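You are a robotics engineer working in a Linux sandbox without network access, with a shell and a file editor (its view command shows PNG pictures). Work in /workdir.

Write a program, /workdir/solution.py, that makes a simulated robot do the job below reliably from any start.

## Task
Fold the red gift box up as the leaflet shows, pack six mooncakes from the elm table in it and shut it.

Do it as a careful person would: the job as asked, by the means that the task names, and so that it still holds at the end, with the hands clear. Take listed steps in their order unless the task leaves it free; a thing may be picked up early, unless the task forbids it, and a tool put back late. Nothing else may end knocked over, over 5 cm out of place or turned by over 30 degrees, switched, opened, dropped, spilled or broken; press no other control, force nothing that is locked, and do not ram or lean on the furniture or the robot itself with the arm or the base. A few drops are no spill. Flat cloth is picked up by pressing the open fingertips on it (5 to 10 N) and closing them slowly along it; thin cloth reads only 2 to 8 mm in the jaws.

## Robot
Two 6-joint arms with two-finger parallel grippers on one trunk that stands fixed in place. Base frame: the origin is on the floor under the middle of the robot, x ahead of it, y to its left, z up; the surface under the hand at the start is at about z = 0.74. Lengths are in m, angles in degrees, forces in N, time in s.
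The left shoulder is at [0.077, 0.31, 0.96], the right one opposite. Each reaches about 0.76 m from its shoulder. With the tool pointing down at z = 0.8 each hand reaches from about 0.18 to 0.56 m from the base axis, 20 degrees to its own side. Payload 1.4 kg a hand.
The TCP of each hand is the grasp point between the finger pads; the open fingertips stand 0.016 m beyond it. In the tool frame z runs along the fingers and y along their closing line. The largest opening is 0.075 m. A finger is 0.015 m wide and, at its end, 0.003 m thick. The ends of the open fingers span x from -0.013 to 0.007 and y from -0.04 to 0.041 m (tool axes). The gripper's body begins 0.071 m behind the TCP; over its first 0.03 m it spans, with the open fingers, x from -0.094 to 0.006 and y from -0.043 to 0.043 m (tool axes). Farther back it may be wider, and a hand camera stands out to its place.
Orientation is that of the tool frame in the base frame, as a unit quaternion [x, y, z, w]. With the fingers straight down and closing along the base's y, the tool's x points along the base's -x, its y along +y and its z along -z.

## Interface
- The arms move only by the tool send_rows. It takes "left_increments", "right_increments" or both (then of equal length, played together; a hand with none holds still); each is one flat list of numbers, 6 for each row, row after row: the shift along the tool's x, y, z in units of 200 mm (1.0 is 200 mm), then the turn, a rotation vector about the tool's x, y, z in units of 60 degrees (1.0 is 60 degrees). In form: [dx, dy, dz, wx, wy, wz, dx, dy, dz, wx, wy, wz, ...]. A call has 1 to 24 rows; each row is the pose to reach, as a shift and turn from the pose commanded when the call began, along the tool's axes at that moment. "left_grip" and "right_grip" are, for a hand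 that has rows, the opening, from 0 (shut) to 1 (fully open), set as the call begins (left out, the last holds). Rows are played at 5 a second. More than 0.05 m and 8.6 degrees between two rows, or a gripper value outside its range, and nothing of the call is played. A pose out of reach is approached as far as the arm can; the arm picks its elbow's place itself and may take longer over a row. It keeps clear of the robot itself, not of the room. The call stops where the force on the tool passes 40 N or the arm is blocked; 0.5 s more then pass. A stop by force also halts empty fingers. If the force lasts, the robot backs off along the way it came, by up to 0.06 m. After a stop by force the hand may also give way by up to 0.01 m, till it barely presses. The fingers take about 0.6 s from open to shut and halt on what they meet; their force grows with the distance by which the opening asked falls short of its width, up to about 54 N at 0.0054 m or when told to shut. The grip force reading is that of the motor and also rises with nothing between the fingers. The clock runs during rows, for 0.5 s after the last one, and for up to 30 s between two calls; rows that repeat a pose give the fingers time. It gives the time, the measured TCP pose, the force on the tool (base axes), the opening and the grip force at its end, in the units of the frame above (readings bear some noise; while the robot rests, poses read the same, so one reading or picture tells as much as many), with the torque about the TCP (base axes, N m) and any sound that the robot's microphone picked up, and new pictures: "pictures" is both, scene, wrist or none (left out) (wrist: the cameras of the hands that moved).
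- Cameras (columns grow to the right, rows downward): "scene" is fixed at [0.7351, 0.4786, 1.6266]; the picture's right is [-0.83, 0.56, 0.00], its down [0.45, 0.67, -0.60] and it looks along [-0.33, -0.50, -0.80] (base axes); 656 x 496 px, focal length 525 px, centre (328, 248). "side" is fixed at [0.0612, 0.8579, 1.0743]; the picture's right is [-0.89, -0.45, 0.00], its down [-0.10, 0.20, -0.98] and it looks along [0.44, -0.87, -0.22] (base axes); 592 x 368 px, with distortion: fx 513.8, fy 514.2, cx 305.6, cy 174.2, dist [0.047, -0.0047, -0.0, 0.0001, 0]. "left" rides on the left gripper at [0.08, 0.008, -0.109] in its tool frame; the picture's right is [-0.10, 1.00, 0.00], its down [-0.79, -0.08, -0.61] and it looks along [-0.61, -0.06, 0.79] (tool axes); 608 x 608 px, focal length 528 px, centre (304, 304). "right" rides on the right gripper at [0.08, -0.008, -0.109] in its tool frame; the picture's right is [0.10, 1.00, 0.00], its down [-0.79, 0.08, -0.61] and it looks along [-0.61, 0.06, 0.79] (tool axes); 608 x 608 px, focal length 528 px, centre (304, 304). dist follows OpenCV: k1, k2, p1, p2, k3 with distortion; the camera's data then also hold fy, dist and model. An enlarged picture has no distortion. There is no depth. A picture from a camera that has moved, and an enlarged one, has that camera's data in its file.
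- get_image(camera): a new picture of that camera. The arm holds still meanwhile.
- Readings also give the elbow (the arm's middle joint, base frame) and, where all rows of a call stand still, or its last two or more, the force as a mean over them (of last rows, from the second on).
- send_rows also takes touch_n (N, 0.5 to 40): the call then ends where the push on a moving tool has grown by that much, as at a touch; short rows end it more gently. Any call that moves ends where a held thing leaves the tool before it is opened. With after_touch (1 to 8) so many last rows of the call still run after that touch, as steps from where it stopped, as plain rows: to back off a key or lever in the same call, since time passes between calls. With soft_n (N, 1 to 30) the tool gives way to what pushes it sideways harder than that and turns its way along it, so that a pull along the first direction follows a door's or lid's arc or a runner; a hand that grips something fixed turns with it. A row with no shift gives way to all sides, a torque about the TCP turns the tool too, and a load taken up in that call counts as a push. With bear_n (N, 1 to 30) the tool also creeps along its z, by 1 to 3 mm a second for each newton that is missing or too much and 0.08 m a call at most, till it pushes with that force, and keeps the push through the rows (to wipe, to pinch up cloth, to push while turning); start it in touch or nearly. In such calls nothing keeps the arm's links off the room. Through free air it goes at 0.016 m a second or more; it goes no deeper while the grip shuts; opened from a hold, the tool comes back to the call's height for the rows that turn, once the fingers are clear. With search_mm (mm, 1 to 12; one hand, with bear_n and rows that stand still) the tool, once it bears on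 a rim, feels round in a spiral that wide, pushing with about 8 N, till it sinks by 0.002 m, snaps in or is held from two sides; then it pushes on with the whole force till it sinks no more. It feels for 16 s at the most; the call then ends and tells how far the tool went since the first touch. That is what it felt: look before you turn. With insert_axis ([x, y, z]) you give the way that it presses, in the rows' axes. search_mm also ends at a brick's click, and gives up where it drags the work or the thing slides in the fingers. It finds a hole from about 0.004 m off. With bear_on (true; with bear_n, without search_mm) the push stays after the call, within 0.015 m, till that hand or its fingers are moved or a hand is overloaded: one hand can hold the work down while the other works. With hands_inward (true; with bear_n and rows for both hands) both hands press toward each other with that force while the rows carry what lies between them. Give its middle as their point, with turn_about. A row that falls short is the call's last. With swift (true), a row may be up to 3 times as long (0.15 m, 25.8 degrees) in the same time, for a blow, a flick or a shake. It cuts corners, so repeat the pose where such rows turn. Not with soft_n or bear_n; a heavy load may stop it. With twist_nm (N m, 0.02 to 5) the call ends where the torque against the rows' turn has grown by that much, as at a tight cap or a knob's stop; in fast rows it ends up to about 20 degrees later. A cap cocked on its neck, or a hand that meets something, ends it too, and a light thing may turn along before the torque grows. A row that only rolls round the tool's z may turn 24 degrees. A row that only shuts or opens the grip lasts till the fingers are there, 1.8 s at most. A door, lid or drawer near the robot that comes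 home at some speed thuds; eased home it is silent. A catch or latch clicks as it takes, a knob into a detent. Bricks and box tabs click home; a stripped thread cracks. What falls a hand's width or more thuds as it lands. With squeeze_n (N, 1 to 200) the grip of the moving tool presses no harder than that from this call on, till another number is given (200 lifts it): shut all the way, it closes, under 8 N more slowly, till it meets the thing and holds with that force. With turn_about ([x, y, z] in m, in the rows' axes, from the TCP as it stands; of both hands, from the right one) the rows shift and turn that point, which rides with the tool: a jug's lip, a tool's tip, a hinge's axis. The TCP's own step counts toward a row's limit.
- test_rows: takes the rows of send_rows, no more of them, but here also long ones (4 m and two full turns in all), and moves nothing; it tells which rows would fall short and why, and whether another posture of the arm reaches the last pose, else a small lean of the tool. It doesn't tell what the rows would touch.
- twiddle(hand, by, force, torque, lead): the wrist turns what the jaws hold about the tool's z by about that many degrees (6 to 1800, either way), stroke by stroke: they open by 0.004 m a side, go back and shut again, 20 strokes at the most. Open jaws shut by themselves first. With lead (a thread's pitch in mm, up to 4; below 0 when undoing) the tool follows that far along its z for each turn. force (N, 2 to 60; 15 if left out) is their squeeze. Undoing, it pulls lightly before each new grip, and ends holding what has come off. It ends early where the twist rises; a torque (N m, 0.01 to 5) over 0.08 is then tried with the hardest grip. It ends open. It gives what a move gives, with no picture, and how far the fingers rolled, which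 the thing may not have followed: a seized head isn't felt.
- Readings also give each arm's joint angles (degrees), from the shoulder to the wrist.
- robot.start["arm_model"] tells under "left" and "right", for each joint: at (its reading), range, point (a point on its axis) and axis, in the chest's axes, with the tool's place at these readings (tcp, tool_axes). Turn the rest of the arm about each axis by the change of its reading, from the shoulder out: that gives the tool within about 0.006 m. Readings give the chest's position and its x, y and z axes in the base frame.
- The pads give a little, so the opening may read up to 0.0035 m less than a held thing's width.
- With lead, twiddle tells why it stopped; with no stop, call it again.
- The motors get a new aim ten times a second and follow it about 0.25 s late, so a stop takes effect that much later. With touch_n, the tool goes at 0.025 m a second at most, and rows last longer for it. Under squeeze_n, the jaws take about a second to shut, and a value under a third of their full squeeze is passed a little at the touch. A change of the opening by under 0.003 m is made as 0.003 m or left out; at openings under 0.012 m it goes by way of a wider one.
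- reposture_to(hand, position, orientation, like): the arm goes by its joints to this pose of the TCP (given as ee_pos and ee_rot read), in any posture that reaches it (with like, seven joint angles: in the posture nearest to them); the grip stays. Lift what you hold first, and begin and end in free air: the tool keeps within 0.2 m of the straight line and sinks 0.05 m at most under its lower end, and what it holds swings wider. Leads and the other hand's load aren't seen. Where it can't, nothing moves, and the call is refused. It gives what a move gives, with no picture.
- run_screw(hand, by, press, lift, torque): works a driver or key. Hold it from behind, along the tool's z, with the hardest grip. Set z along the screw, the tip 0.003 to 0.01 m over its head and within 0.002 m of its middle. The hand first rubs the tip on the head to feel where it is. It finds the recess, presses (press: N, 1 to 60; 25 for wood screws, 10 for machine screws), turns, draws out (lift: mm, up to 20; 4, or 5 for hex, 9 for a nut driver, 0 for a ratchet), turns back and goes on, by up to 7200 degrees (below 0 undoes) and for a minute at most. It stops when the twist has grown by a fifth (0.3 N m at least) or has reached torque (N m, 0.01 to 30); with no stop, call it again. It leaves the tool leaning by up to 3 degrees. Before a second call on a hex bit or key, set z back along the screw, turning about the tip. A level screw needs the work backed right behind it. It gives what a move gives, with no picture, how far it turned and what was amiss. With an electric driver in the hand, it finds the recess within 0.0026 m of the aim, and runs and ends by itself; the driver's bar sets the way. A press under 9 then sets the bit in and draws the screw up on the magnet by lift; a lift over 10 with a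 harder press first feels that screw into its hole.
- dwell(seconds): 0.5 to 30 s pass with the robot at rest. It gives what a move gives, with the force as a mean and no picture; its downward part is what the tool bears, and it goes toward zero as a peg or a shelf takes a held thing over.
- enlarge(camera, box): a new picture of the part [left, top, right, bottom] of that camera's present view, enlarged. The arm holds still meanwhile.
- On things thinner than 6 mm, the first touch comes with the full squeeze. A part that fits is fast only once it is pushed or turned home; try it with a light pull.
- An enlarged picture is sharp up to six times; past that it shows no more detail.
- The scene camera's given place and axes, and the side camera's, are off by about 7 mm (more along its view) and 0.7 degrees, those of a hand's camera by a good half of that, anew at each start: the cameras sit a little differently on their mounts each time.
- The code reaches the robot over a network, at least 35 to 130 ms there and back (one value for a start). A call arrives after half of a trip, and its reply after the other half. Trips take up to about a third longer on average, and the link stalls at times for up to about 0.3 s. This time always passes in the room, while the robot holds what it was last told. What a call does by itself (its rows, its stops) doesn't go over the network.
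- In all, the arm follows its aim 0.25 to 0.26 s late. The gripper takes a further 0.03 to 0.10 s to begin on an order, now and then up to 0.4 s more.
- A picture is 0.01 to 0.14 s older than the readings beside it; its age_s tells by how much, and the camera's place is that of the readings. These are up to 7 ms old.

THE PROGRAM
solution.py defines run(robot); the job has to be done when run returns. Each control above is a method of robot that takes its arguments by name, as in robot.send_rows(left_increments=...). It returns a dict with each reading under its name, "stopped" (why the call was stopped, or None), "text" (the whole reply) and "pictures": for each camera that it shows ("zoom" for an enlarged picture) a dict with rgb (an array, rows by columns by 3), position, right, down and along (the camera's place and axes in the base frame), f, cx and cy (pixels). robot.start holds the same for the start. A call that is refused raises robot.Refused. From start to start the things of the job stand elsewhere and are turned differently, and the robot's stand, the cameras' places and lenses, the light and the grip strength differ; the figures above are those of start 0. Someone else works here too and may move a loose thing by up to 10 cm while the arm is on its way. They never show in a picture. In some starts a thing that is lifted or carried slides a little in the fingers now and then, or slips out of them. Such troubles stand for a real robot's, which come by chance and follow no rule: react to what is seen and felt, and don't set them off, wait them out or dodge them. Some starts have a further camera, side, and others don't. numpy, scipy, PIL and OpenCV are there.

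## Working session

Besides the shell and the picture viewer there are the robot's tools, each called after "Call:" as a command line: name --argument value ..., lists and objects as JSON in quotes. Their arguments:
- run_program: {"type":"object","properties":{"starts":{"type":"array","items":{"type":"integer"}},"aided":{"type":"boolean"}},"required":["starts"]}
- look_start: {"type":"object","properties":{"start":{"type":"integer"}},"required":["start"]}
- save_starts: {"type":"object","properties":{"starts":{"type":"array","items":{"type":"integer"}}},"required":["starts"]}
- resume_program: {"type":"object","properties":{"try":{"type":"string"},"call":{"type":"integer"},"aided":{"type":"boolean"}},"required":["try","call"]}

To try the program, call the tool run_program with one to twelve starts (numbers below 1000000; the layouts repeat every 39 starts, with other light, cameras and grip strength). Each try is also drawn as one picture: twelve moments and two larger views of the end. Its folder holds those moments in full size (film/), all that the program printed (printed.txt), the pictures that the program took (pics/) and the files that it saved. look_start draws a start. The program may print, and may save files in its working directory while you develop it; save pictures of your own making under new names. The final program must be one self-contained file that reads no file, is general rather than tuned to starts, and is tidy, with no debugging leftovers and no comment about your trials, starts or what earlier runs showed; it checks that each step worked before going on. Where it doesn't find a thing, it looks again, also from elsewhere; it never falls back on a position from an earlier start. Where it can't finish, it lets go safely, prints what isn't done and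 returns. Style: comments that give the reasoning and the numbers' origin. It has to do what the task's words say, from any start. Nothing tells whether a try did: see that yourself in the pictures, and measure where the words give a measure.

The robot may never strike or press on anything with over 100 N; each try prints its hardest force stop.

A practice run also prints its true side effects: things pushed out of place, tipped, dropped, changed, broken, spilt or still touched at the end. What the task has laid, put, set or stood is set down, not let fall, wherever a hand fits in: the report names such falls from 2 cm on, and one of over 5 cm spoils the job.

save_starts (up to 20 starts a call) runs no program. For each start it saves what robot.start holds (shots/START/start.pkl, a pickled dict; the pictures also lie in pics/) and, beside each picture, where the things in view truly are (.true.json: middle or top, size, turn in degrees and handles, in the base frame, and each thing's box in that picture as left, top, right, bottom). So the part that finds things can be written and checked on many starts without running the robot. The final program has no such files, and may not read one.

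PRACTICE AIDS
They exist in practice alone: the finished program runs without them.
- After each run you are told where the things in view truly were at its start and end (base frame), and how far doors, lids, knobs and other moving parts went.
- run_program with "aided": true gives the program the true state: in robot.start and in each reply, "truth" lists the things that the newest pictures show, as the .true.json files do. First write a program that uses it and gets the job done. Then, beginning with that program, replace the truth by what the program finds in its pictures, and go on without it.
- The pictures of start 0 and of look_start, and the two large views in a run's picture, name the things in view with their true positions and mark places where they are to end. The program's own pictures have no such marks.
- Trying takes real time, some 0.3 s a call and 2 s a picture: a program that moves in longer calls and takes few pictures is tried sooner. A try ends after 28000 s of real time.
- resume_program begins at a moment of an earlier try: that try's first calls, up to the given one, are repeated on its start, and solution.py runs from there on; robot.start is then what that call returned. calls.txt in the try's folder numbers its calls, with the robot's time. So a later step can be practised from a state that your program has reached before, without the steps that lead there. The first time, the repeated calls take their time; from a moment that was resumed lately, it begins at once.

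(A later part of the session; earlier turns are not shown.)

View /workdir/view/a.png

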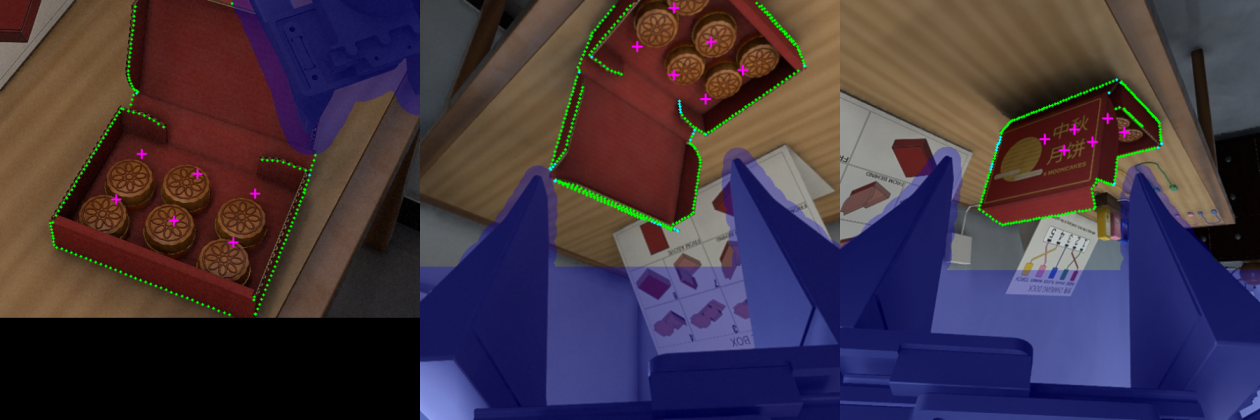

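```bash
cd /workdir; wc -l src/*.py; cat src/6_steps.py
```

```text
   189 src/1_math.py
   114 src/2_carton.py
    78 src/3_body.py
   609 src/4_sight.py
   539 src/5_cell.py
   973 src/6_steps.py
    93 src/7_main.py
  2595 total


# ------------------------------------------------------------------------------------------------
# Taking hold of card. A crease is stiff up to some 25 degrees and soft beyond. Let go, it springs
# back to about 0.58 of the angle at which it was held, if that lasted 8 s or more; so a panel that
# is to stand square by itself is held near 147 degrees.

FLAT = np.eye(4)
SETTING = 9
OVER = 147
PANEL_LENGTH = {"side": 41.1 * MM, "inner": 40.1 * MM, "flap": 32.5 * MM}
SLANTS, FLIPS = (0, -20, 20, -35, 35, -50, 50), (1, -1)
AZIMUTHS = range(0, 360, 30)
FRONT, LID, EARS = ("front", "rim", "inner"), ("back", "lid", "flap"), ("front ear", "back ear")


def corner_rise(slant):
    """A slanted finger stands on a corner of its end, so its middle is higher."""
    return 4 * MM * abs(np.sin(np.radians(slant)))


class Bite:
    """A way for the jaws to take a panel: where along its crease, how slanted, and which way round."""

    def __init__(self, name, along, slant, flip):
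        self.name, self.along, self.slant, self.flip = name, along, slant, flip
        self.axis = PANELS[name][2]
        self.out = cross(Z, self.axis)
        self.touch = (name, PANELS[name][0])

    def axes(self, slant):
        """The fingers on the flat panel's faces, pointing at its crease."""
        z = turn(Z, slant) @ -self.out
        return np.column_stack([cross(self.flip * Z, z), self.flip * Z, z])

    def held(self, folds, out, floor=FLAT, width=0.004, force=NONE):
        """The panel between the jaws, their tips so far out from the crease."""
        T = floor @ motion_of(self.name, folds) @ pose(self.axes(self.slant), on_panel(self.name, self.along, out))
        return Key(T, width, force, folds=folds, touch=self.touch, floor=floor)

    def edge(self, folds, floor):
        length_of_panel = PANEL_LENGTH[self.name if self.name in PANEL_LENGTH else self.name[0]]
        return apply(floor @ motion_of(self.name, folds), on_panel(self.name, self.along, length_of_panel, -CARD / 2))

    def lift(self, shape, lean, push, loads):
        """Keys that take a panel off the table; shape gives the carton's folds and floor along the way.

        The outer finger lands beside the free edge and lifts it by friction. The edge hangs on a
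        corner of the finger's end, so once there is room below, the hand slants and skews to walk
        that corner under it. Then the card slides in between the fingers.
        """
        clear, keys = 0.024 * 0.2 / self.edge(*shape(0.2))[2], []
        for share, width, depth, slant, skew in (
                (0, 0.07, 0, 0, -6), (0.8 * clear, 0.06, 0, 0, -6), (clear, 0.06, 0, self.slant, -6),
                (clear + 0.06, 0.045, 0, self.slant, 5), (0.6, 0.03, 0, self.slant, 2),
                (1, 0.019, 0, self.slant, 0), (1, 0.019, 0.024, self.slant, 0)):
            folds, floor = shape(share)
            edge = self.edge(folds, floor)
            rise = unit(self.edge(*shape(share + 0.01)) - edge)
            force = push * cross(self.axis, rise) + np.interp(share, [0, 0.4, 1], [0, *loads]) * rise
            R = turn(self.axis, 83 - (lean - 7) * share ** 2) @ turn(self.out, skew * np.sign(self.slant))
            tip = edge + R @ (width / 2 * Z - (depth - corner_rise(slant)) * self.out)
            keys.append(Key(pose(R @ self.axes(slant), tip), width, force, -self.flip * width / 2 * Y, folds, self.touch, floor))
        beside = keys[0].but(0.012 * self.out, force=-6 * Z)
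        return [beside.slack(0.05 * Z), beside, keys[0].but(force=keys[0].force - 4 * Z)] + keys[1:]

    def straddle(self, width, inside, press=8):
        """Both fingertips level with the floor, the inner one bearing on it so far inside the crease."""
        return self.held({self.name: 90}, 0).but(
            self.out * (width / 2 - inside) + (CARD / 2 + 1.25 * corner_rise(self.slant)) * Z,
            width=width, force=-press * Z, at=self.flip * width / 2 * Y, folds={})


LIFT_KEYS = 9
SIDE_HOLD = 0.022  # nearer to the crease, the inner finger would jam in the fold


def take_edge(cell, side, keys):
    """Play a lift and shut the jaws on the card."""
    cell.land(side, keys[1])
    cell.do(side, keys[2], pace=(0.008, 6, 3))
    for key in keys[3:LIFT_KEYS]:
        cell.do(side, key, pace=(0.012, 4, 5), grip=key.width)
    cell.pinch(side, key.but(force=key.force / 2))


def astride(bite, folds):
    """The open jaws on both sides of a side's crease; the floor has to be pinned only if the side lies low."""
    key = bite.straddle(0.066, 0.012)
    return key if folds[bite.name] < 42 else key.slack(0.018 * Z)


def take_side(cell, side, bite):
    """The outer finger wipes a side upright as the jaws shut. Gives their distance from the crease.

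    Up to some 60 degrees the side's edge sticks to the pad and lifts the hand, so the push stays on.
    """
    key = astride(bite, cell.belief.folds)
    if key.force.any():
        cell.land(side, key)
        for width, inside in ((0.04, 0.008), (0.02, 0.006), (0.01, 0.004)):
            key = bite.straddle(width, inside, 12)
            cell.do(side, key, grip=width, hold=2)
    else:
        cell.do(side, key)
        key = bite.held({bite.name: 90}, SIDE_HOLD, force=-2 * Z)
    cell.pinch(side, key)
    return np.clip(cell.tip(side)[2, 3] - CARD / 2, 0.014, 0.032)


def beak(wall, outer, across, force, slant, flip, folds=(), along=0.0):
    """The jaws at the front or back wall, seen from the side, in mm.

    outer is the outer fingertip, out from the box's middle and up; across leads from it to the
    other fingertip, inward and up; the force is inward and up too.
    """
    s = 1 if wall == "back" else -1
    outer, across = MM * np.array([0, s * outer[0], outer[1]]), MM * np.array([0, -s * across[0], across[1]])
    R = turn(X, angle_about(-s * Y, across, X) + 90 * s) @ Bite(wall, 0, slant, flip).axes(slant)
    T = pose(R, outer + across / 2 + corner_rise(slant) * Z + along * X)
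    return Key(T, length(across), (0, -s * force[0], force[1]), folds=folds, touch=FRONT + LID)


def outside(name, out, folds, off=0):
    """The y and z of a point so far out on a panel's outer face and so far off it, all in mm."""
    return apply(motion_of(name, folds), on_panel(name, 0, out * MM, -CARD / 2 - off * MM))[1:] / MM


def pressing(point, tilt, azimuth, roll, width, force, **rest):
    """The fingertips bearing on a level face."""
    R = aim(heading(azimuth, tilt), -heading(azimuth + roll))
    return Key(pose(R, np.asarray(point) + corner_rise(tilt) * Z), width, -force * Z, **rest)


# ------------------------------------------------------------------------------------------------
# The helping hand. The blank weighs next to nothing, so all but the sides need it held down.

class Hold(Task):
    """Both open fingertips bear on card that still lies flat."""

    def __init__(self, cell, places, force, tilts=(0, 15, 30)):
        super().__init__(cell)
        self.grid, self.force = [places, tilts, AZIMUTHS, (0, 180)], force

    def keys(self, y, *lean):
        key = pressing([0, y, CARD], *lean, 0.06, self.force, touch=("floor",) + FRONT + LID)
        return [key.slack(0.07 * Z), key]

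    def cost(self, y, tilt, azimuth, roll):
        return tilt / 300 + (tilt == 0 and roll > 0)

    def take_hold(self, way):
        self.cell.land(way.side, self.keys(*way.how)[1])

    def release(self, way):
        above, key = self.keys(*way.how)
        self.cell.do(way.side, key.slack(), above)

    def leave(self, way, rival):
        self.release(way)
        self.cell.travel({way.side: self.cell.lookouts(way.side, rival.swept)[0]})


class Pin(Hold):
    """The shut fingers bear on the far side, near enough to its crease to keep it flat while the floor tips."""

    def __init__(self, cell):
        super().__init__(cell, (0.045, 0.02, -0.02, -0.045), 16)
        self.grid[1:] = (5, 20, 35), AZIMUTHS, (0, -90, 90)

    def keys(self, y, *lean):
        key = pressing([-0.105, y, CARD], *lean, 0, self.force, touch=("floor", ("side", FAR)),
                       folds={("side", FAR): RaiseSides.TIPPED}, floor=tipped(RaiseSides.TIPPED))
        return [key.slack(0.05 * Z, folds={}, floor=FLAT), key]

    def cost(self, y, tilt, azimuth, roll):
        return tilt / 300


class Clamp(Hold):
    """The jaws hold the finished front wall, which is stiff, from above."""

    THICKNESS = 9.4 * MM

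    def __init__(self, cell):
        Task.__init__(self, cell)
        self.grid = [SLANTS, FLIPS, (0, -0.04, 0.04)]

    def keys(self, slant, flip, along):
        key = beak("front", (83, 26), (24, 0), (0, 0), slant, flip, along=along)
        return [key.but(0.05 * Z), key]

    def cost(self, slant, flip, along):
        return abs(slant) / 300 + 2 * abs(along)

    def take_hold(self, way):
        key = self.keys(*way.how)[1]
        self.cell.do(way.side, key, hold=1)
        self.cell.pinch(way.side, key, self.THICKNESS)

    def release(self, way):
        self.cell.let_go(way.side, self.keys(*way.how)[1], 0.024)


# ------------------------------------------------------------------------------------------------
# The leaflet's steps. Each one says what it expects of the creases; the next look finds the truth.

def tipped(angle):
    """The floor's motion when it tips about the far side's crease."""
    return spin(HINGES["side", FAR], -angle)


class RaiseSides(Task):
    """Lift the near edge with the far side pinned: that creases both sides, so that fingers get behind them."""

    TIPPED = 57
    grid = [((30, 30), (38, 22)), (55, 74), (0, -0.03, 0.03), (-30, 30), FLIPS]
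    together = [(np.s_[:LIFT_KEYS + 1], ALL)]

    def __init__(self, cell):
        super().__init__(cell)
        self.helper = Pin(cell)

    def keys(self, lift, release, *how):
        near, far, (tilt, lean) = ("side", NEAR), ("side", FAR), lift
        bite = Bite(near, *how)
        eased = bite.held({near: release}, 0.022)
        return (bite.lift(lambda u: ({near: 5 * u, far: tilt * u}, tipped(tilt * u)), lean, 4, (0.9, 1.5))
                + [bite.held({near: a, far: self.TIPPED}, 0.022, tipped(b)) for a, b in ((20, self.TIPPED), (50, 20), (80, 6))]
                + [bite.held({near: 95}, 0.022, force=-4 * Z), eased, eased.but(back=0.05, width=0.03)])

    def cost(self, lift, release, *how):
        """The side is best let go where it will rest, but near the robot's beam the hand can't lie so flat."""
        return (release - 55) / 150

    def do(self, way, aid):
        cell, side, keys = self.cell, way.side, self.approach(way, aid)
        take_edge(cell, side, keys)
        keys = keys[LIFT_KEYS:]
        cell.do(side, keys[0])
        cell.wait(7)
        self.helper.leave(aid, way)
        cell.belief.expect({("side", NEAR): 53, ("side", FAR): 28})
        cell.do(side, *keys[1:3])
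        cell.do(side, keys[3], pace=SLOW)
        cell.wait(4)
        cell.do(side, keys[4])
        cell.let_go(side, keys[4], 0.03)


class FoldSide(Task):
    """Pinch a side from above and lay it over onto the floor; pressed down, the table takes the reaction.

    A side that leans out holds its front ear up, and the front wall's rim would jam on that. Once the
    ears are in, they meet the floor just past square, so then the side is only held upright for a while.
    """

    grid = [(0, -0.045, 0.045), SLANTS, FLIPS]

    def __init__(self, cell, s, ears_in=False):
        self.cell, self.panel, self.name = cell, ("side", s), ("upright" if ears_in else "side", s)
        self.over = 92 if ears_in else OVER + 2 + 2 * min(cell.goes[self.name], 2)

    def keys(self, *how, out=SIDE_HOLD):
        bite = Bite(self.panel, *how)
        start, eased = astride(bite, self.folds), bite.held({self.panel: 88}, out + 0.002)
        return ([start.slack((0.065 - start.T[2, 3]) * Z), start]
                + [bite.held({self.panel: a}, out, force=-4 * Z) for a in np.linspace(min(self.over, 105), self.over, 3)]
                + [eased, eased.but(back=0.05, width=0.03)])

    def cost(self, along, slant, flip):
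        return abs(slant) / 400 + abs(along)

    def do(self, way, aid):
        cell, side, s = self.cell, way.side, self.panel[1]
        self.approach(way, aid)
        keys = self.keys(*way.how, out=take_side(cell, side, Bite(self.panel, *way.how)))
        # Flat ears meet the floor before the side is quite over, and stay bent back a little.
        cell.belief.expect({self.panel: 87, **{(ear, s): -12 for ear in EARS if self.folds[ear, s] < 20}})
        cell.do(side, *keys[2:5])
        cell.wait(SETTING)
        cell.do(side, keys[5])
        cell.let_go(side, keys[5], 0.03)


class FoldTab(Task):
    """An ear or a wing: the jaws come round it, shut, turn it over, bring it back to square and open."""

    def do(self, way, aid):
        cell, side, keys = self.cell, way.side, self.approach(way, aid)
        cell.do(side, keys[1], hold=1)
        cell.pinch(side, keys[2])
        cell.belief.expect({self.name: 0.58 * keys[5].folds[self.name]})
        cell.do(side, *keys[3:6], pace=(0.012, 7.5, 12))
        cell.check_grip(side)
        cell.wait(SETTING)
        cell.do(side, keys[6], pace=(0.02, 7.5, 12))
        cell.let_go(side, keys[6], 0.022)
        self.helper.release(aid)


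class FoldEar(FoldTab):
    """The wrist may start part of the way round, with the jaws opened wider, to spare its roll."""

    def __init__(self, cell, name):
        self.cell, self.name = cell, name
        # At a pinch the front wall pushes its ears home as it rises; the back wall would jam on its own.
        self.grid = [(OVER,) if name[0] == "back ear" else (OVER, 135), (0, 12, 24, 36), FLIPS, (0, 18, 34)]
        folds = self.folds
        places = (-0.1, -0.135) * (abs(folds["front"]) < 8) + (0.16, 0.19, 0.22) * (abs(folds["back"] + folds["lid"]) < 8)
        self.helper = Hold(cell, places or (0,), 16)

    def keys(self, over, lean, flip, ahead):
        wall, rest = PANELS[self.name][0], self.folds[self.name]
        bite = Bite(self.name, 0, -self.name[1] * PANELS[self.name][2][0] * (90 - lean), flip)
        # A finger's heel slopes out at 36 degrees. Where it faces the crease, it has to clear the side.
        out = 0.024 + 0.017 * np.tan(np.radians(36 - lean)) * (bite.axes(bite.slant)[:, 0] @ bite.out > 0)

        def at(angle, width=0.004):
            return bite.held({wall: self.folds[wall], self.name: angle}, out, width=width)

        first, skew = rest + ahead, np.tan(np.radians(ahead))
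        start = at(first, 0.028 + 0.03 * skew)
        start = start.but(-flip * start.T[:3, 1] * (out + 0.004) * skew, folds={})
        return ([start.but(back=0.05), start] + [at(a) for a in np.linspace(first, over, 4)]
                + [at(86), at(86, 0.022).but(back=0.05)])

    def cost(self, over, lean, flip, ahead):
< truncated lines 338-688 >
...y.T[:3, 3]
        pull = key.force + 0.4 * self.PRESS * way / max(length(way), 0.02)  # the table's friction
        end = moved(key, self.motion, 1)
        return [key.slack(0.05 * Z), key] + [moved(key, self.motion, u, force=pull) for u in (0.2, 0.6, 1)] + [end.slack(0.05 * Z)]

    def cost(self, y, x, tilt, azimuth, roll):
        return tilt / 200

    def do(self, way, aid):
        cell, keys = self.cell, {way.side: self.keys(*way.how), aid.side: self.helper.keys(*aid.how)}
        cell.travel({side: keys[side][0] for side in keys})
        cell.glance(way.side)
        cell.both({side: [k[1].slack(0.005 * Z), k[1].slack(-0.004 * Z), k[1]] for side, k in keys.items()})
        cell.both({side: k[2:5] for side, k in keys.items()}, (0.015, 6, 6), hold=1)
        cell.both({side: [k[4].slack(), k[5]] for side, k in keys.items()}, STEADY)
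        cell.belief.box = blend(cell.belief.box, self.goal, self.FOLLOWS)
        cell.belief.loosen(0.03)


class Carry(Task):
    """Once a wall stands, one hand slides the box by it."""

    FOLLOWS, STRIDES = 1, (1, 0.55)

    def __init__(self, cell, goal):
        super().__init__(cell)
        self.goal, self.motion = goal, inverse(cell.belief.box) @ goal
        walls = [("side", s) for s in (NEAR, FAR) if self.folds["side", s] > 15]
        self.grid = [["front"] if cell.belief.locked else walls, (0, -0.04, 0.04), SLANTS, FLIPS]

    def keys(self, wall, along, slant, flip):
        if wall == "front":
            above, down = Clamp(self.cell).keys(slant, flip, along)
            key = down
        else:
            bite = Bite(wall, along, slant, flip)
            down, key = astride(bite, self.folds), bite.held({wall: 90}, SIDE_HOLD)
            above = down.slack((0.065 - down.T[2, 3]) * Z)
        end = moved(key, self.motion, 1)
        return ([above, down] + [moved(key.but(0.002 * Z), self.motion, u) for u in (0, 0.33, 0.67, 1)]
                + [end, end.but(back=0.05, width=0.026)])

    def cost(self, wall, along, slant, flip):
        return abs(slant) / 300 + 2 * abs(along) + 0.3 * (self.folds[wall] < 45)

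    def do(self, way, aid):
        cell, side, keys, (wall, *how) = self.cell, way.side, self.approach(way, aid), way.how
        if wall == "front":
            cell.do(side, keys[1], hold=1)
            cell.pinch(side, keys[1], Clamp.THICKNESS)
        else:
            take_side(cell, side, Bite(wall, *how))
            cell.belief.expect({wall: max(self.folds[wall], 48)})
        cell.do(side, *keys[2:7], pace=(0.012, 4, 8), hold=2)
        cell.let_go(side, keys[6])
        cell.belief.box = self.goal
        cell.belief.loosen(0.01)


GOOD, AMPLE = 0.45, 0.65  # a plan that scores less is a reason for a move; one that scores more can't gain by it
PLACES = grid(np.arange(0.36, 0.52, 0.03), np.arange(-0.06, 0.13, 0.03), range(140, 213, 8))


def in_the_way(cell, goal):
    """The cakes that the box would touch as it slides to a pose.

    None where it would touch the leaflet or the wall, or where its middle would leave the table.
    """
    room, box = cell.room, cell.belief.box
    outline = apply(fold(np.degrees(cell.belief["folds"]))[RIM_PANEL[::3]], RIM_AT[::3])
    poses = blend(box, goal, np.linspace(0, 1, 9))
    points = spread(poses, outline)

    def tight(gaps):
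        return gaps[-1] <= min(0.012, gaps[0] + 0.002) or gaps.min() <= min(0.008, gaps[0] - 0.002)

    if tight(np.min([cdist(points[:, ::3].reshape(-1, 3), room.leaflet).reshape(9, -1).min(1) - 0.003,
                     points[..., 1].min(1) - room.end - 0.01,
                     points[..., 0].mean(1) - room.edge - 0.025, poses[:, 0, 3] - room.edge - 0.045], 0)):
        return None
    return [cake for cake in room.loose if tight(from_cakes(points, cake[None]).min(1))]


def better_place(cell, task, now):
    """A move of the box after which a task scores clearly better than now, as a task with its plan; else None.

    Where cakes bar the only good way, the task is to put one of them aside.
    """
    box, best, to_beat, tests, options = cell.belief.box, None, -1, 0, []
    here = np.array([*box[:2, 3], yaw_of(box) % 360])
    costs = (length((PLACES - task.place) / [0.4, 0.5, 200]) + length((PLACES - here) / [2, 2, 800])
             + 3 * np.maximum(cell.room.edge + 0.105 - PLACES[:, 0], 0))  # the floor had better not overhang
    for place, cost in zip(PLACES, costs):
        goal = on_table(*place)
        cakes = in_the_way(cell, goal) if length((place - here) / [0.02, 0.02, 6]) >= 1 else None
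        if cakes is not None and (not cakes or now < 0.2):
            options.append((cost + 0.3 * len(cakes), goal, cakes))
    mover = Drag if max(cell.belief.folds["side", s] for s in (NEAR, FAR)) < 15 else Carry
    for cost, goal, cakes in sorted(options, key=lambda option: option[0]):
        if AMPLE - cost <= to_beat or tests >= 90:
            break
        tests += 1
        with cell.room.without(cakes):
            score = min(task.plan(goal, 16)[0], AMPLE)
        for stride in mover.STRIDES if score > max(now + 0.12, to_beat + cost) else ():
            with cell.room.without(cakes):
                move = mover(cell, blend(box, goal, stride))
                plan = move.plan(box, 20)
            if cakes and plan[0] > 0.2:
                move = MoveCake(cell, cakes[:1], resting_places(cell, cakes[0], goal))
                plan = move.plan(box)
            if plan[0] > 0.2:
                worth = score - cost - (1 - stride * mover.FOLLOWS) / 3
                if worth > to_beat:
                    best, to_beat = (move, plan), worth
                break
            tests += 3
    return best


# ------------------------------------------------------------------------------------------------
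# The cakes. Held with the same tilt at both ends of its way, a cake is set down level.

TILTS = (-20, -10, 0, 8, 18, 30, 40, 46, 50)  # any flatter, and the camera would touch the table
CAKE_SQUEEZE = 4                              # cakes keep a dent from 7 N on


class Put(Task):
    """The jaws round the upper part of a cake, whose top is given in the box frame."""

    grid = [TILTS, range(60, 301, 15)]
    place = FoldFlap.place

    def __init__(self, cell, top):
        self.cell, self.top, self.name = cell, top, (type(self).__name__, *np.round(top[:2], 1))
        self.by_tilt = {(side, way.how[0]): way for side in SIDES for way in self.ways(cell.belief.box, side, 120)[::-1]}

    def grasp(self, tilt, azimuth, width):
        tip = self.top - 0.017 * Z + 0.007 * heading(azimuth) * np.sin(np.radians(tilt))
        return Key(pose(aim(heading(azimuth, tilt), -heading(azimuth)), tip), width, touch=("floor",))

    def keys(self, *how):
        key = self.grasp(*how, 0.054)
        return [key.but(0.055 * Z), key.but(0.025 * Z), key]


class Pick(Put):
    def __init__(self, cell, cake):
        self.cake = cake
        with cell.room.without([cake]):
            super().__init__(cell, apply(inverse(cell.belief.box), cake))

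    def keys(self, *how):
        key = self.grasp(*how, 0.068)
        return [key.but(0.03 * Z, back=0.06), key.but(0.03 * Z), key]

    def pairs(self, put):
        """The ways to take this cake and to set it down that go together, each with its score."""
        return [(min(way.score, put.by_tilt[tilt].score), way, put.by_tilt[tilt])
                for tilt, way in self.by_tilt.items() if tilt in put.by_tilt]


def carriage(cell, side, start, end):
    """Keys from over one place to over another, with their margin and their cost.

    A cake may slip, so it goes round the lid and no higher than it and the hand have to.
    """
    box, folds, hand = cell.belief.box, cell.belief.folds, cell.hands[side]
    outline = apply(fold(np.degrees(cell.belief["folds"]))[RIM_PANEL], RIM_AT)
    cakes, rises, options = cell.room.all_cakes(box), np.arange(0, 0.13, 0.015), []
    tops, a, b = apply(inverse(box), cakes), start.T[:3, 3], end.T[:3, 3]

    def judge(shares, places, heights, berth):
        turns = turn(Z, shares * yaw_of(end.T @ inverse(start.T))) @ start.T[:3, :3]
        keys = [Key(T, 2 * CAKE_RADIUS) for T in pose(turns, np.column_stack([places, heights]))]
        batch = Batch(keys, folds)
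        q = cell.joints(side, batch, box)[0]
        clear = cell.clearance(side, batch, np.arange(len(keys)), box, q, q, cakes, berth)[0]
        return np.fmin(hand.spare(q), clear), keys

    for via in [(a + b)[:2] / 2, *grid((0.17, -0.17), (a[1], a[1] / 2))]:
        corners = np.array([a[:2], via, (via[0], (via[1] + b[1]) / 2), b[:2]])
        run = np.r_[0, np.cumsum(length(np.diff(corners, axis=0)))]
        shares = np.linspace(0, 1, int(run[-1] / 0.02) + 2)
        places = np.column_stack([np.interp(shares * run[-1], run, corners[:, k]) for k in (0, 1)])
        berth = np.minimum(0.25 * run[-1] * np.minimum(shares, 1 - shares), 0.012)
        below = np.maximum(np.where(cdist(places, outline[:, :2]) < 0.04, outline[:, 2], 0).max(1),
                           np.where(cdist(places, tops[:, :2]) < 0.062, tops[:, 2], 0).max(1, initial=0))
        heights = (below + 0.011 + a[2])[:, None] + rises
        shares_, places_, berth_ = (np.repeat(values, len(rises), 0) for values in (shares, places, berth))
        margins = judge(shares_, places_, heights.ravel(), berth_)[0].reshape(heights.shape)
        lowest = np.argmax(margins > np.minimum(margins.max(1, keepdims=True) - 0.1, AMPLE), 1)
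        heights = ndimage.maximum_filter1d(heights[:, 0] + rises[lowest], 3)
        margins, keys = judge(shares, places, heights, berth)
        options.append((margins.min(), 2 * heights.max() + 0.3 * run[-1], keys))
    return max(options, key=lambda option: min(option[0], AMPLE) - option[1])


def resting_places(cell, cake, goal):
    """The nearest free places for a cake that an arm reaches well, clear of the box's way to a goal.

    Other things lie on the table's left part, so there only a place where a cake has been will do.
    """
    room, box = cell.room, cell.belief.box
    places = grid(np.arange(room.edge + 0.05, 0.62, 0.03), np.arange(room.end + 0.07, 0.2, 0.03), [cake[2]])
    places = np.vstack([places, *room.vacated])
    motions = blend(box, goal, np.linspace(0, 1, 5))[:, None] @ fold(np.degrees(cell.belief["folds"]))
    with room.without([cake]):
        gaps = np.min([from_panels(motions, places).min((0, 1)) - 0.055, from_cakes(places, room.all_cakes(box)) - 0.045,
                       cdist(places, room.leaflet).min(1) - 0.08, length(places - cake) - 0.04], 0)
    reach = length(abs(places[:, :2]) - [0.06, 0.3])  # from the nearer arm's foot
    order = np.argsort(length(places - cake) + 3 * np.maximum(abs(reach - 0.39) - 0.09, 0))
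    return list(apply(inverse(box), places[order][gaps[order] > 0][:8]))


class MoveCake(Task):
    """Carry one of some cakes to one of some places, which are given in the box frame."""

    def __init__(self, cell, cakes, places):
        super().__init__(cell)
        self.picks = [Pick(cell, cake) for cake in cakes]
        with cell.room.without(cakes if len(cakes) == 1 else []):
            self.puts = [Put(cell, place) for place in places]

    def course(self, way, aid):
        with self.cell.room.without([way.task.cake]):
            return carriage(self.cell, way.side, way.task.keys(*way.how)[2], aid.task.keys(*aid.how)[2])

    def plan(self, box, count=8):
        def worth(score, way, aid):
            """Cakes that lie far off need a flat hand, for which the box has room only early on."""
            return min(score, AMPLE) - abs(way.how[0] - 18) / 400 + 0.1 * way.task.cake[0]

        options = [(-9, -9, None, None)]
        pairs = [pair for pick in self.picks for put in self.puts for pair in pick.pairs(put)]
        for score, way, aid in sorted(pairs, key=lambda pair: -worth(*pair))[:count]:
            margin, cost, _ = self.course(way, aid)
            options.append((worth(min(score, margin), way, aid) - cost, min(score, margin), way, aid))
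        return max(options, key=lambda option: option[0])[1:]

    def do(self, way, aid):
        cell, room, side, pick = self.cell, self.cell.room, way.side, way.task
        cell.travel({other(side): cell.lookouts(other(side), np.concatenate([way.swept, aid.swept]))[0],
                     side: pick.keys(*way.how)[0]})
        room.notice(cell.belief, cell.belief.admit(cell.picture(side)))
        near = [cake for cake in room.loose if length(cake - pick.cake) < 0.025]
        if not near:
            raise Trouble("a cake isn't where it was")
        pick.cake, pick.top = near[0], apply(inverse(cell.belief.box), near[0])
        picks, puts, keys = pick.keys(*way.how), aid.task.keys(*aid.how), self.course(way, aid)[2]
        cell.do(side, *picks[1:], pace=(0.014, 6, 8), hold=1)
        room.loose = [cake for cake in room.loose if cake is not pick.cake]
        cell.pinch(side, picks[2], 2 * CAKE_RADIUS, CAKE_SQUEEZE)
        try:
            cell.do(side, *keys, pace=(0.03, 7, 12), hold=1, holding=True)
            cell.hands[side].anchor()
            cell.check_grip(side, 2 * CAKE_RADIUS)
            if in_tray(aid.task.top):
                cell.glance(side)
            cell.do(side, puts[2], pace=SLOW, hold=1, holding=True)
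        except Trouble:
            # A cake that is still held goes back, or it would fall when the jaws open.
            if cell.hands[side].width > 0.03:
                nearest = np.argmin([length((key.T - cell.tip(side))[:3, 3]) for key in keys])
                cell.do(side, *keys[nearest::-1], picks[2], hold=1)
            raise
        cell.do(side, puts[2], grip=puts[2].width, squeeze_n=FULL_SQUEEZE, hold=2)
        if in_tray(aid.task.top):
            room.packed.append(aid.task.top)
        else:
            room.loose.append(apply(cell.belief.box, aid.task.top))
        room.vacated.append(pick.cake)
        cell.do(side, *puts[1::-1])


class Pack(MoveCake):
    """Bring a cake to the next free spot; one that has fallen into the box comes first."""

    def __init__(self, cell):
        room = cell.room
        strays = [cake for cake in room.loose if in_tray(apply(inverse(cell.belief.box), cake))]
        super().__init__(cell, strays[:1] or room.loose, room.free_spots()[:1])
        self.name = f"cake {len(room.packed) + 1}"

    def detour(self, now):
        """Where no wrist can do it in one go: a move of a cake or of the box that helps, with its plan; else None."""
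        cell, box, put = self.cell, self.cell.belief.box, self.puts[0]
        for pick in self.picks:
            places = [place for place in resting_places(cell, pick.cake, box)
                      if any(pair[0] > max(now + 0.12, GOOD) for pair in Pick(cell, apply(box, place)).pairs(put))]
            move = MoveCake(cell, [pick.cake], places)
            plan = move.plan(box)
            if plan[0] > now + 0.12:
                return move, plan
        return better_place(cell, put, put.plan(box)[0])
```

```bash
cd /workdir; sed -n 336,690p src/6_steps.py
```

```text
    grid = [(12, 20), (0, -0.018, 0.018), (-30, 30), FLIPS]
    together = [(np.s_[:LIFT_KEYS + 1], ALL)]
    # The front, rim and inner creases, and the push inward and down. With the front wall upright
    # against the sides, the push bends the rim more than the crease beyond it; then the wall is laid
    # down again over it.
    STAGES = ((70, 10, 9, 1, 4), (82, 13, 13, 1, 4), (90, 16, 15, 2.5, 10), (90, 22, 17, 4.5, 18), (86, 38, 14, 4, 16),
              (60, 62, 14, 0, 12), (30, 88, 12, 0, 10), (4, 112, 10, 0, 11), (28, 58, 4, 0, 0))

    def __init__(self, cell):
        super().__init__(cell)
        self.helper = Hold(cell, (0.02, 0.04), 22)

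    def keys(self, lean, *how):
        def shape(u):
            return {"front": 58 * u, "rim": 9 * min(u / 0.45, 1), "inner": 7 * min(u / 0.45, 1)}, FLAT

        bite = Bite("inner", *how)
        keys = [bite.held(dict(zip(FRONT, stage)), 0.024, force=stage[3] * Y - stage[4] * Z) for stage in self.STAGES]
        return bite.lift(shape, lean, 4.5, (4, 2.5)) + keys + [keys[-1].but(back=0.05, width=0.03)]

    def do(self, way, aid):
        cell, side, keys = self.cell, way.side, self.approach(way, aid)
        take_edge(cell, side, keys)
        keys = keys[LIFT_KEYS:]
        cell.do(side, keys[0], pace=SLOW)
        self.helper.leave(aid, way)
        cell.belief.expect({"front": 23, "rim": 63, "inner": 3})
        for key in keys[1:-2]:
            cell.do(side, key, pace=CREEP, hold=1)
        cell.wait(SETTING)
        cell.do(side, keys[-2])
        cell.let_go(side, keys[-2], 0.03)


class RollFront(Task):
    """The outer finger pushes the front wall upright; the other rides on the inner wall and rolls it down.

    The tabs scrape over the floor at the end, and lever the rim up. Higher up, the pad's friction would
    stop that, so the jaws shut just above the floor.
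    """

    sides = ("left",)
    grid = [SLANTS[:5], FLIPS]
    # The outer fingertip, the way to the other, the push, and the creases as they then are.
    STAGES = (((162, 65), (27, 36), (0, 0), ()), ((162, 11), (27, 36), (0, 0), ()), ((140, 11), (27, 36), (0, 0), ()),
              ((120, 17), (27, 36), (1, 0), (36, 68, 4)), ((97, 21), (27, 36), (2, 0), (50, 70, 4)),
              ((85, 24), (27, 36), (5, 0), (70, 65, 4)), ((76, 26), (27, 36), (6, 0), (90, 60, 3)),
              ((76, 26), (32, 27), (6, -1), (90, 75, 4)), ((76, 25), (33, 17), (6, -3), (90, 92, 8)),
              ((76, 23), (33, 9), (6, -4), (90, 96, 25)), ((76, 16), (32, 4), (5, -5), (90, 97, 40)),
              ((76, 6), (31, 0), (4, -5), (90, 97, 54)), ((76, 6), (25, 0), (2, -3), (90, 92, 66)),
              ((76, 6), (19, 0), (1, -2), (90, 82, 86)), ((77, 6), (13, 0), (0, -1), (90, 70, 108)))

    def __init__(self, cell):
        super().__init__(cell)
        self.helper = Hold(cell, (0.04, 0.058), 16, (0, 15, 30, 42))

    def keys(self, slant, flip):
        keys = [beak("front", *stage[:3], slant, flip, zip(FRONT, stage[3])) for stage in self.STAGES]
        top = keys[-1].but(0.02 * Z, force=-21 * Z)
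        return keys + [top, top.but([0, 0.002, 0.018], width=0, force=-18 * Z)]

    def cost(self, slant, flip):
        return abs(slant) / 200

    def do(self, way, aid):
        cell, side, (*keys, top, rim), extra = self.cell, way.side, self.approach(way, aid), 0
        cell.do(side, *keys[1:3])
        cell.do(side, *keys[3:7], pace=CREEP, hold=2)
        for key in keys[7:]:
            for go in range(6):
                cell.do(side, key.but(force=key.force - extra * Z), pace=CREEP, hold=1, grip=key.width if go else None)
                # An ear that stands proud holds the roof up, and with it the hand; that takes more push.
                high = cell.tip(side)[2, 3] - key.T[2, 3]
                extra = np.clip(extra + 500 * (high - 0.002), 0, 14)
                if go and high < 0.004 and cell.hands[side].width < key.width + 0.002:
                    break
        cell.belief.expect({**LOCKED, "rim": 72, "inner": 106})
        self.lock(side, top, rim)
        self.helper.release(aid)
        if cell.clicks < 2:
            raise Trouble("the tabs haven't clicked")

    def lock(self, side, top, rim):
        """Clamped lightly at the top, the inner wall's tabs stand over their slots; a push drags them in."""
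        cell = self.cell
        cell.do(side, top.slack(), pace=SLOW, hold=1)
        cell.do(side, top.slack(), grip=0, squeeze_n=10, hold=9)
        for force in (6, 12, 18, 23):
            if cell.clicks < 2:
                cell.do(side, top.but(force=-force * Z), pace=(0.004, 3, 3), hold=3)
        cell.do(side, Key(cell.tip(side)), grip=0.014, squeeze_n=FULL_SQUEEZE, hold=4)
        cell.let_go(side, top)
        if cell.clicks < 2:
            # The tabs may be in the slots' mouths by now, and then a press on the rim sends them home.
            cell.do(side, rim.slack(0.012 * Z), grip=0, hold=2)
            cell.land(side, rim)
            cell.wait(1)
            cell.do(side, rim.slack(), rim.slack(0.03 * Z))


class LiftLid(Task):
    """Take the flap's edge off the table and pull it up, which creases the lid and the back wall."""

    sides = ("right",)
    grid = [(14, 22), (0, -0.04, 0.04), (-30, 30), FLIPS]

    def __init__(self, cell):
        super().__init__(cell)
        self.helper = Hold(cell, (0.02, 0.035), 26)

    def keys(self, lean, *how):
        def shape(u):
            soft = np.interp(u, [0, 0.6, 1], [0, 1, 0.45])
            return {"back": 50 * u - 12 * soft, "lid": 11 * soft, "flap": 1.5 * soft}, FLAT

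        bite = Bite("flap", *how)
        eased = bite.held({"back": 30, "lid": 26}, 0.017)
        return bite.lift(shape, lean, 4, (1.5, 0.5)) + [bite.held({"back": 60, "lid": 25}, 0.017, force=12 * Z),
                                                        eased, eased.but(back=0.05, width=0.03)]

    def do(self, way, aid):
        cell, side, keys = self.cell, way.side, self.approach(way, aid)
        take_edge(cell, side, keys)
        cell.belief.expect({"back": 31, "lid": 22})
        cell.do(side, keys[-3])
        cell.wait(5)
        cell.do(side, keys[-2])
        cell.let_go(side, keys[-2], 0.03)
        self.helper.release(aid)


class FoldWing(FoldTab):
    """The lid follows the hand easily, so it may be raised or lowered to suit the wrist."""

    sides = ("right",)
    grid = [(25, 45, 55, 65, 80), FLIPS, (0, 25, 50), (0, -10, 10)]
    place = (0.42, 0.06, 156)

    def __init__(self, cell, name):
        self.cell, self.name, self.helper = cell, name, Clamp(cell)

    def keys(self, slant, flip, ahead, raised):
        sign, rest = PANELS[self.name][2][1], self.folds
        bite = Bite(self.name, sign * 0.036, -sign * slant, flip)

        def at(angle, raised=0, width=0.004):
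            return bite.held({"back": rest["back"] + raised, "lid": rest["lid"], self.name: angle}, 0.018, width=width)

        now, first = at(rest[self.name]).T, min(rest[self.name] + ahead, 100)
        start = at(first, width=0.03 + 0.0003 * ahead)
        start = start.but(now[:3, 3] - start.T[:3, 3], folds={})
        return [start.but(-0.05 * now[:3, 2]), start, at(first), at((first + 115) / 2, raised / 2), at(115, raised),
                at(OVER, raised), at(86), at(86, width=0.022).but(back=0.05)]

    def cost(self, slant, flip, ahead, raised):
        return ahead / 300 + abs(raised) / 200


class FoldFlap(FoldTab):
    """The flap is left short of square: its spring against the front wall is what keeps the lid shut."""

    sides = ("right",)
    grid = [(30, 20, 10), (0, -0.04, 0.04), SLANTS, FLIPS]
    name, place = "flap", (0.42, 0.06, 166)

    def __init__(self, cell):
        self.cell, self.helper = cell, Clamp(cell)

    def keys(self, low, *how):
        bite, rest = Bite("flap", *how), self.folds
        start = bite.held(rest, 0.016, width=0.034)

        def at(raised, angle, **rest):
            return bite.held({"back": raised / 2, "lid": raised / 2, "flap": angle}, 0.017, **rest)

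        return [start.but(back=0.05), start, start.but(width=0.004),
                at((low + rest["back"] + rest["lid"]) / 2, max(60, rest["flap"])), at(low, 95),
                at(low, 120, force=2 * Y - 2 * Z), at(45, 68), at(45, 68, width=0.022).but(back=0.05)]

    def cost(self, low, along, slant, flip):
        return (30 - low) / 200 + abs(slant) / 400


def shut_by(gap, flap=70):
    """The creases with the lid so many degrees short of level."""
    return {"back": 88, "lid": 92 - gap, "flap": flap}


class PushLid(Task):
    """The shut fingers sweep the back wall upright from behind, push the lid over, and brace the wall."""

    grid = [(45, 55), SLANTS[:5], FLIPS]

    def keys(self, lean, *how):
        def finger(point, tilt, force, folds):
            return beak("back", point, 2 * heading(90 - tilt)[1::-1], force, *how, folds)

        def on(back, lid, out, tilt, force=(0, 0), off=1):
            folds = {"back": back, "lid": lid}
            return finger(outside("lid", out, folds, off), tilt, force, folds)

        back, lid = self.folds["back"], self.folds["lid"]
        if lid < 40:
            sweep = [on(back, lid, 175, 55, off=25), on(back, lid, 112, 55, off=22),
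                     on(max(back, 30), 40, 108, 55), on(max(back, 45), 55, 85, 52, (1, 0)),
                     on(58, 52, 40, 50, (3, 0)), finger((87, 31), 48, (6, 0), {"back": 72, "lid": 35}),
                     finger((76, 28), 45, (7, 0), {"back": 90, "lid": 30}),
                     on(88, -8, 60, 50, off=25), on(88, 2, 110, 50, off=8),
                     on(88, 30, 80, 45, (4, -3), 0), on(88, 48, 78, 42, (2.5, -2.5), 0), on(88, 59, 74, 40, (1.5, -2.5), 0)]
        else:
            # A lid that has been shut before gives way sooner than the wall, and its wings would land
            # on the back ears. So it is pushed close to its crease.
            sweep = [on(back, lid, 90, 55, off=45), on(back, lid, 28, 52, off=20)] + [
                on(np.interp(u, [0, 4], [back, 88]), np.interp(u, [0, 4, 8], [lid, max(lid, 54), 63]), 28, 48,
                   (np.interp(u, [0, 4, 8, 9], [1, 7, 7, 2]), np.interp(u, [0, 3, 8], [0, -1, -7])), 0) for u in range(10)]
        return sweep + [on(88, 66, 60, 42, off=30)] + [
            finger(point, lean, (force, 0), shut_by(20))
            for point, force in (((110, 85), 0), ((105, 27), 0), ((77, 27), 1), ((77, 27), 8), ((100, 32), 0), ((120, 90), 0))]

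    def cost(self, lean, slant, flip):
        return abs(slant) / 200


class ShutLid(Task):
    """The left hand lays one finger's face on the flap and the other's tip on the lid, and turns both down.

    So pushed the flap stands well past square, and its edge passes inside the front wall. Before
    that, this hand sits astride the front wall so that the right one can't push the box away.
    """

    sides = ("left",)
    grid = [SLANTS[:5], FLIPS]
    together = [(np.s_[1:2], np.s_[:12]), (np.s_[2:6], np.s_[11:15]), (np.s_[6:12], np.s_[15:17])]
    place = FoldFlap.place
    TUCKED, SPAN, PACE = 108, 70, (0.008, 6, 6)

    def __init__(self, cell):
        super().__init__(cell)
        self.helper = PushLid(cell)

    def keys(self, slant, flip):
        def key(gap, force, short=0, up=0):
            folds, cover = shut_by(gap, self.TUCKED), self.SPAN * np.sin(np.radians(self.TUCKED - 90)) - CARD / 2 / MM
            tip = outside("flap", cover, folds)
            normal = outside("flap", cover, folds, 1) - tip
            tip = tip + short * (outside("lid", 1, folds) - outside("lid", 0, folds)) + (0, up)
            key = beak("front", tip * [-1, 1], -self.SPAN * normal, force, slant, flip,
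                       folds if short < 10 else shut_by(gap))
            return key.but(at=key.width / 2 * np.sign(key.T[1, 1]) * Y)

        def rocked(gap, angle, force, up=0):
            """Lifted straight off, the outer finger would drag the flap out; so the inner one stays and presses."""
            inner = outside("lid", 138 - self.SPAN * np.cos(np.radians(self.TUCKED - 90)), shut_by(gap)) + (0, up)
            across = self.SPAN * heading(angle - gap)[:2]
            key = beak("front", (inner - across) * [-1, 1], across, force, slant, flip, shut_by(gap, 90 + max(angle, 0)))
            return key.but(at=key.width / 2 * np.sign(key.T[1, 1]) * Y)

        seat, ready = beak("front", (77, 28), (15, 12), (0, -10), slant, flip), key(18, (0, 0), 36, 65)
        return [seat.slack([0, -0.012, 0.045]), seat, seat.slack([0, -0.045, 0.006], 0.028), ready.but(-0.05 * Y), ready,
                key(18, (0, -3), 36), key(19, (2, -3), 14), key(22, (7, -4)), key(15, (7, -4.5)), key(7, (7, -4.5)),
                rocked(6, 9, (2, -8)), rocked(1, -4, (0, -9)), rocked(1, -4, (0, 0), 60)]

    def cost(self, slant, flip):
        return abs(slant) / 300

    def do(self, way, aid):
        cell, left = self.cell, self.keys(*way.how)
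        cell.travel({"left": left[0], "right": self.helper.keys(*aid.how)[0].but(width=0)})
        cell.glance("left")
        right = self.helper.keys(*aid.how)
        cell.do("left", left[1].slack(-0.004 * Y), left[1], pace=SLOW)
        cell.do("right", right[1])
        for part in (right[2:7], right[7:12]):
            cell.both({"right": part, "left": [left[1].but(force=left[1].force - key.force * Y) for key in part]},
                      (0.012, 6, 6))
            cell.wait(4)
        cell.belief.expect({"back": 90, "lid": 58})
        cell.do("left", left[1].slack(), grip=0.026, hold=1)
        cell.do("left", left[1].slack(back=0.028), *left[2:4])
        cell.do("left", left[4], grip=left[4].width, hold=1)
        cell.hands["left"].anchor()
        cell.glance("left")
        cell.do("left", left[5], pace=SLOW)
        cell.do("right", *right[12:15])
        cell.hands["right"].anchor()
        cell.do("right", right[15])
        cell.both({"left": left[6:7], "right": right[15:16]}, self.PACE)
        for extra in (0, 2, 4):
            for key in left[7:10]:
                cell.both({"left": [key.but(force=key.force + extra * Y)],
                           "right": [right[16].but(force=right[16].force - extra * Y)]}, self.PACE, hold=1)
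            # If the flap has landed on the rim, it holds the hand some 12 mm too high.
            if cell.tip("left")[2, 3] < key.T[2, 3] + 0.006:
                break
        cell.belief.expect({"back": 86, "lid": 92, "flap": 87})
        cell.both({"left": left[10:12], "right": [right[16].but(force=right[16].force / k) for k in (2, 4)]}, self.PACE)
        cell.wait(3)
        cell.both({"left": [left[11].slack(), left[12]], "right": right[17:]}, STEADY)


class PressLid(Task):
    """Press the lid home near its front edge."""

    grid = [(0, 15, 30), AZIMUTHS]

    def keys(self, tilt, azimuth):
        key = pressing([0, -0.042, 0.045], tilt, azimuth, 0, 0, 10, touch=LID)
        return [key.slack(0.06 * Z), key.slack(0.004 * Z), key]

    def cost(self, tilt, azimuth):
        return tilt / 200

    def do(self, way, aid):
        cell, keys = self.cell, self.approach(way, aid)
        cell.do(way.side, *keys[1:], pace=(0.008, 6, 4))
        cell.belief.expect({"back": 86, "lid": 95, "flap": 85})
        cell.wait(4)
        cell.do(way.side, *keys[1::-1])


# ------------------------------------------------------------------------------------------------
# Moving the box to where the wrists can reach round it. The box frame stays put during a move.

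def moved(key, motion, share, **changes):
    part = blend(on_table(0, 0, 0), shift(TABLE * Z) @ motion, share)
    part = shift(-TABLE * Z) @ part
    return key.but(T=part @ key.T, floor=part, **changes)


class Drag(Task):
    """The flat blank slides under the fingertips of both hands, though by less than half of their way."""

    sides = ("left",)
    PRESS, FOLLOWS, STRIDES = 7, 0.45, (2, 1.4, 0.8)

    def __init__(self, cell, goal, places=(-0.095, -0.05)):
        super().__init__(cell)
        self.goal, self.motion = goal, inverse(cell.belief.box) @ goal
        self.grid = [places, (0, 0.05), (5, 20, 35), range(90, 271, 45), (0, 180)]
        self.helper = Drag(cell, goal, (0.2, 0.16)) if places[0] < 0 else None

    def keys(self, y, x, *lean):
        key = pressing([x, y, CARD], *lean, 0.03, self.PRESS, touch=("floor",) + FRONT + LID)
        way = apply(self.motion, key.T[:3, 3]) - key.T[:3, 3]
        pull = key.force + 0.4 * self.PRESS * way / max(length(way), 0.02)  # the table's friction
        end = moved(key, self.motion, 1)
        return [key.slack(0.05 * Z), key] + [moved(key, self.motion, u, force=pull) for u in (0.2, 0.6, 1)] + [end.slack(0.05 * Z)]

    def cost(self, y, x, tilt, azimuth, roll):
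        return tilt / 200

    def do(self, way, aid):
        cell, keys = self.cell, {way.side: self.keys(*way.how), aid.side: self.helper.keys(*aid.how)}
        cell.travel({side: keys[side][0] for side in keys})
        cell.glance(way.side)
```

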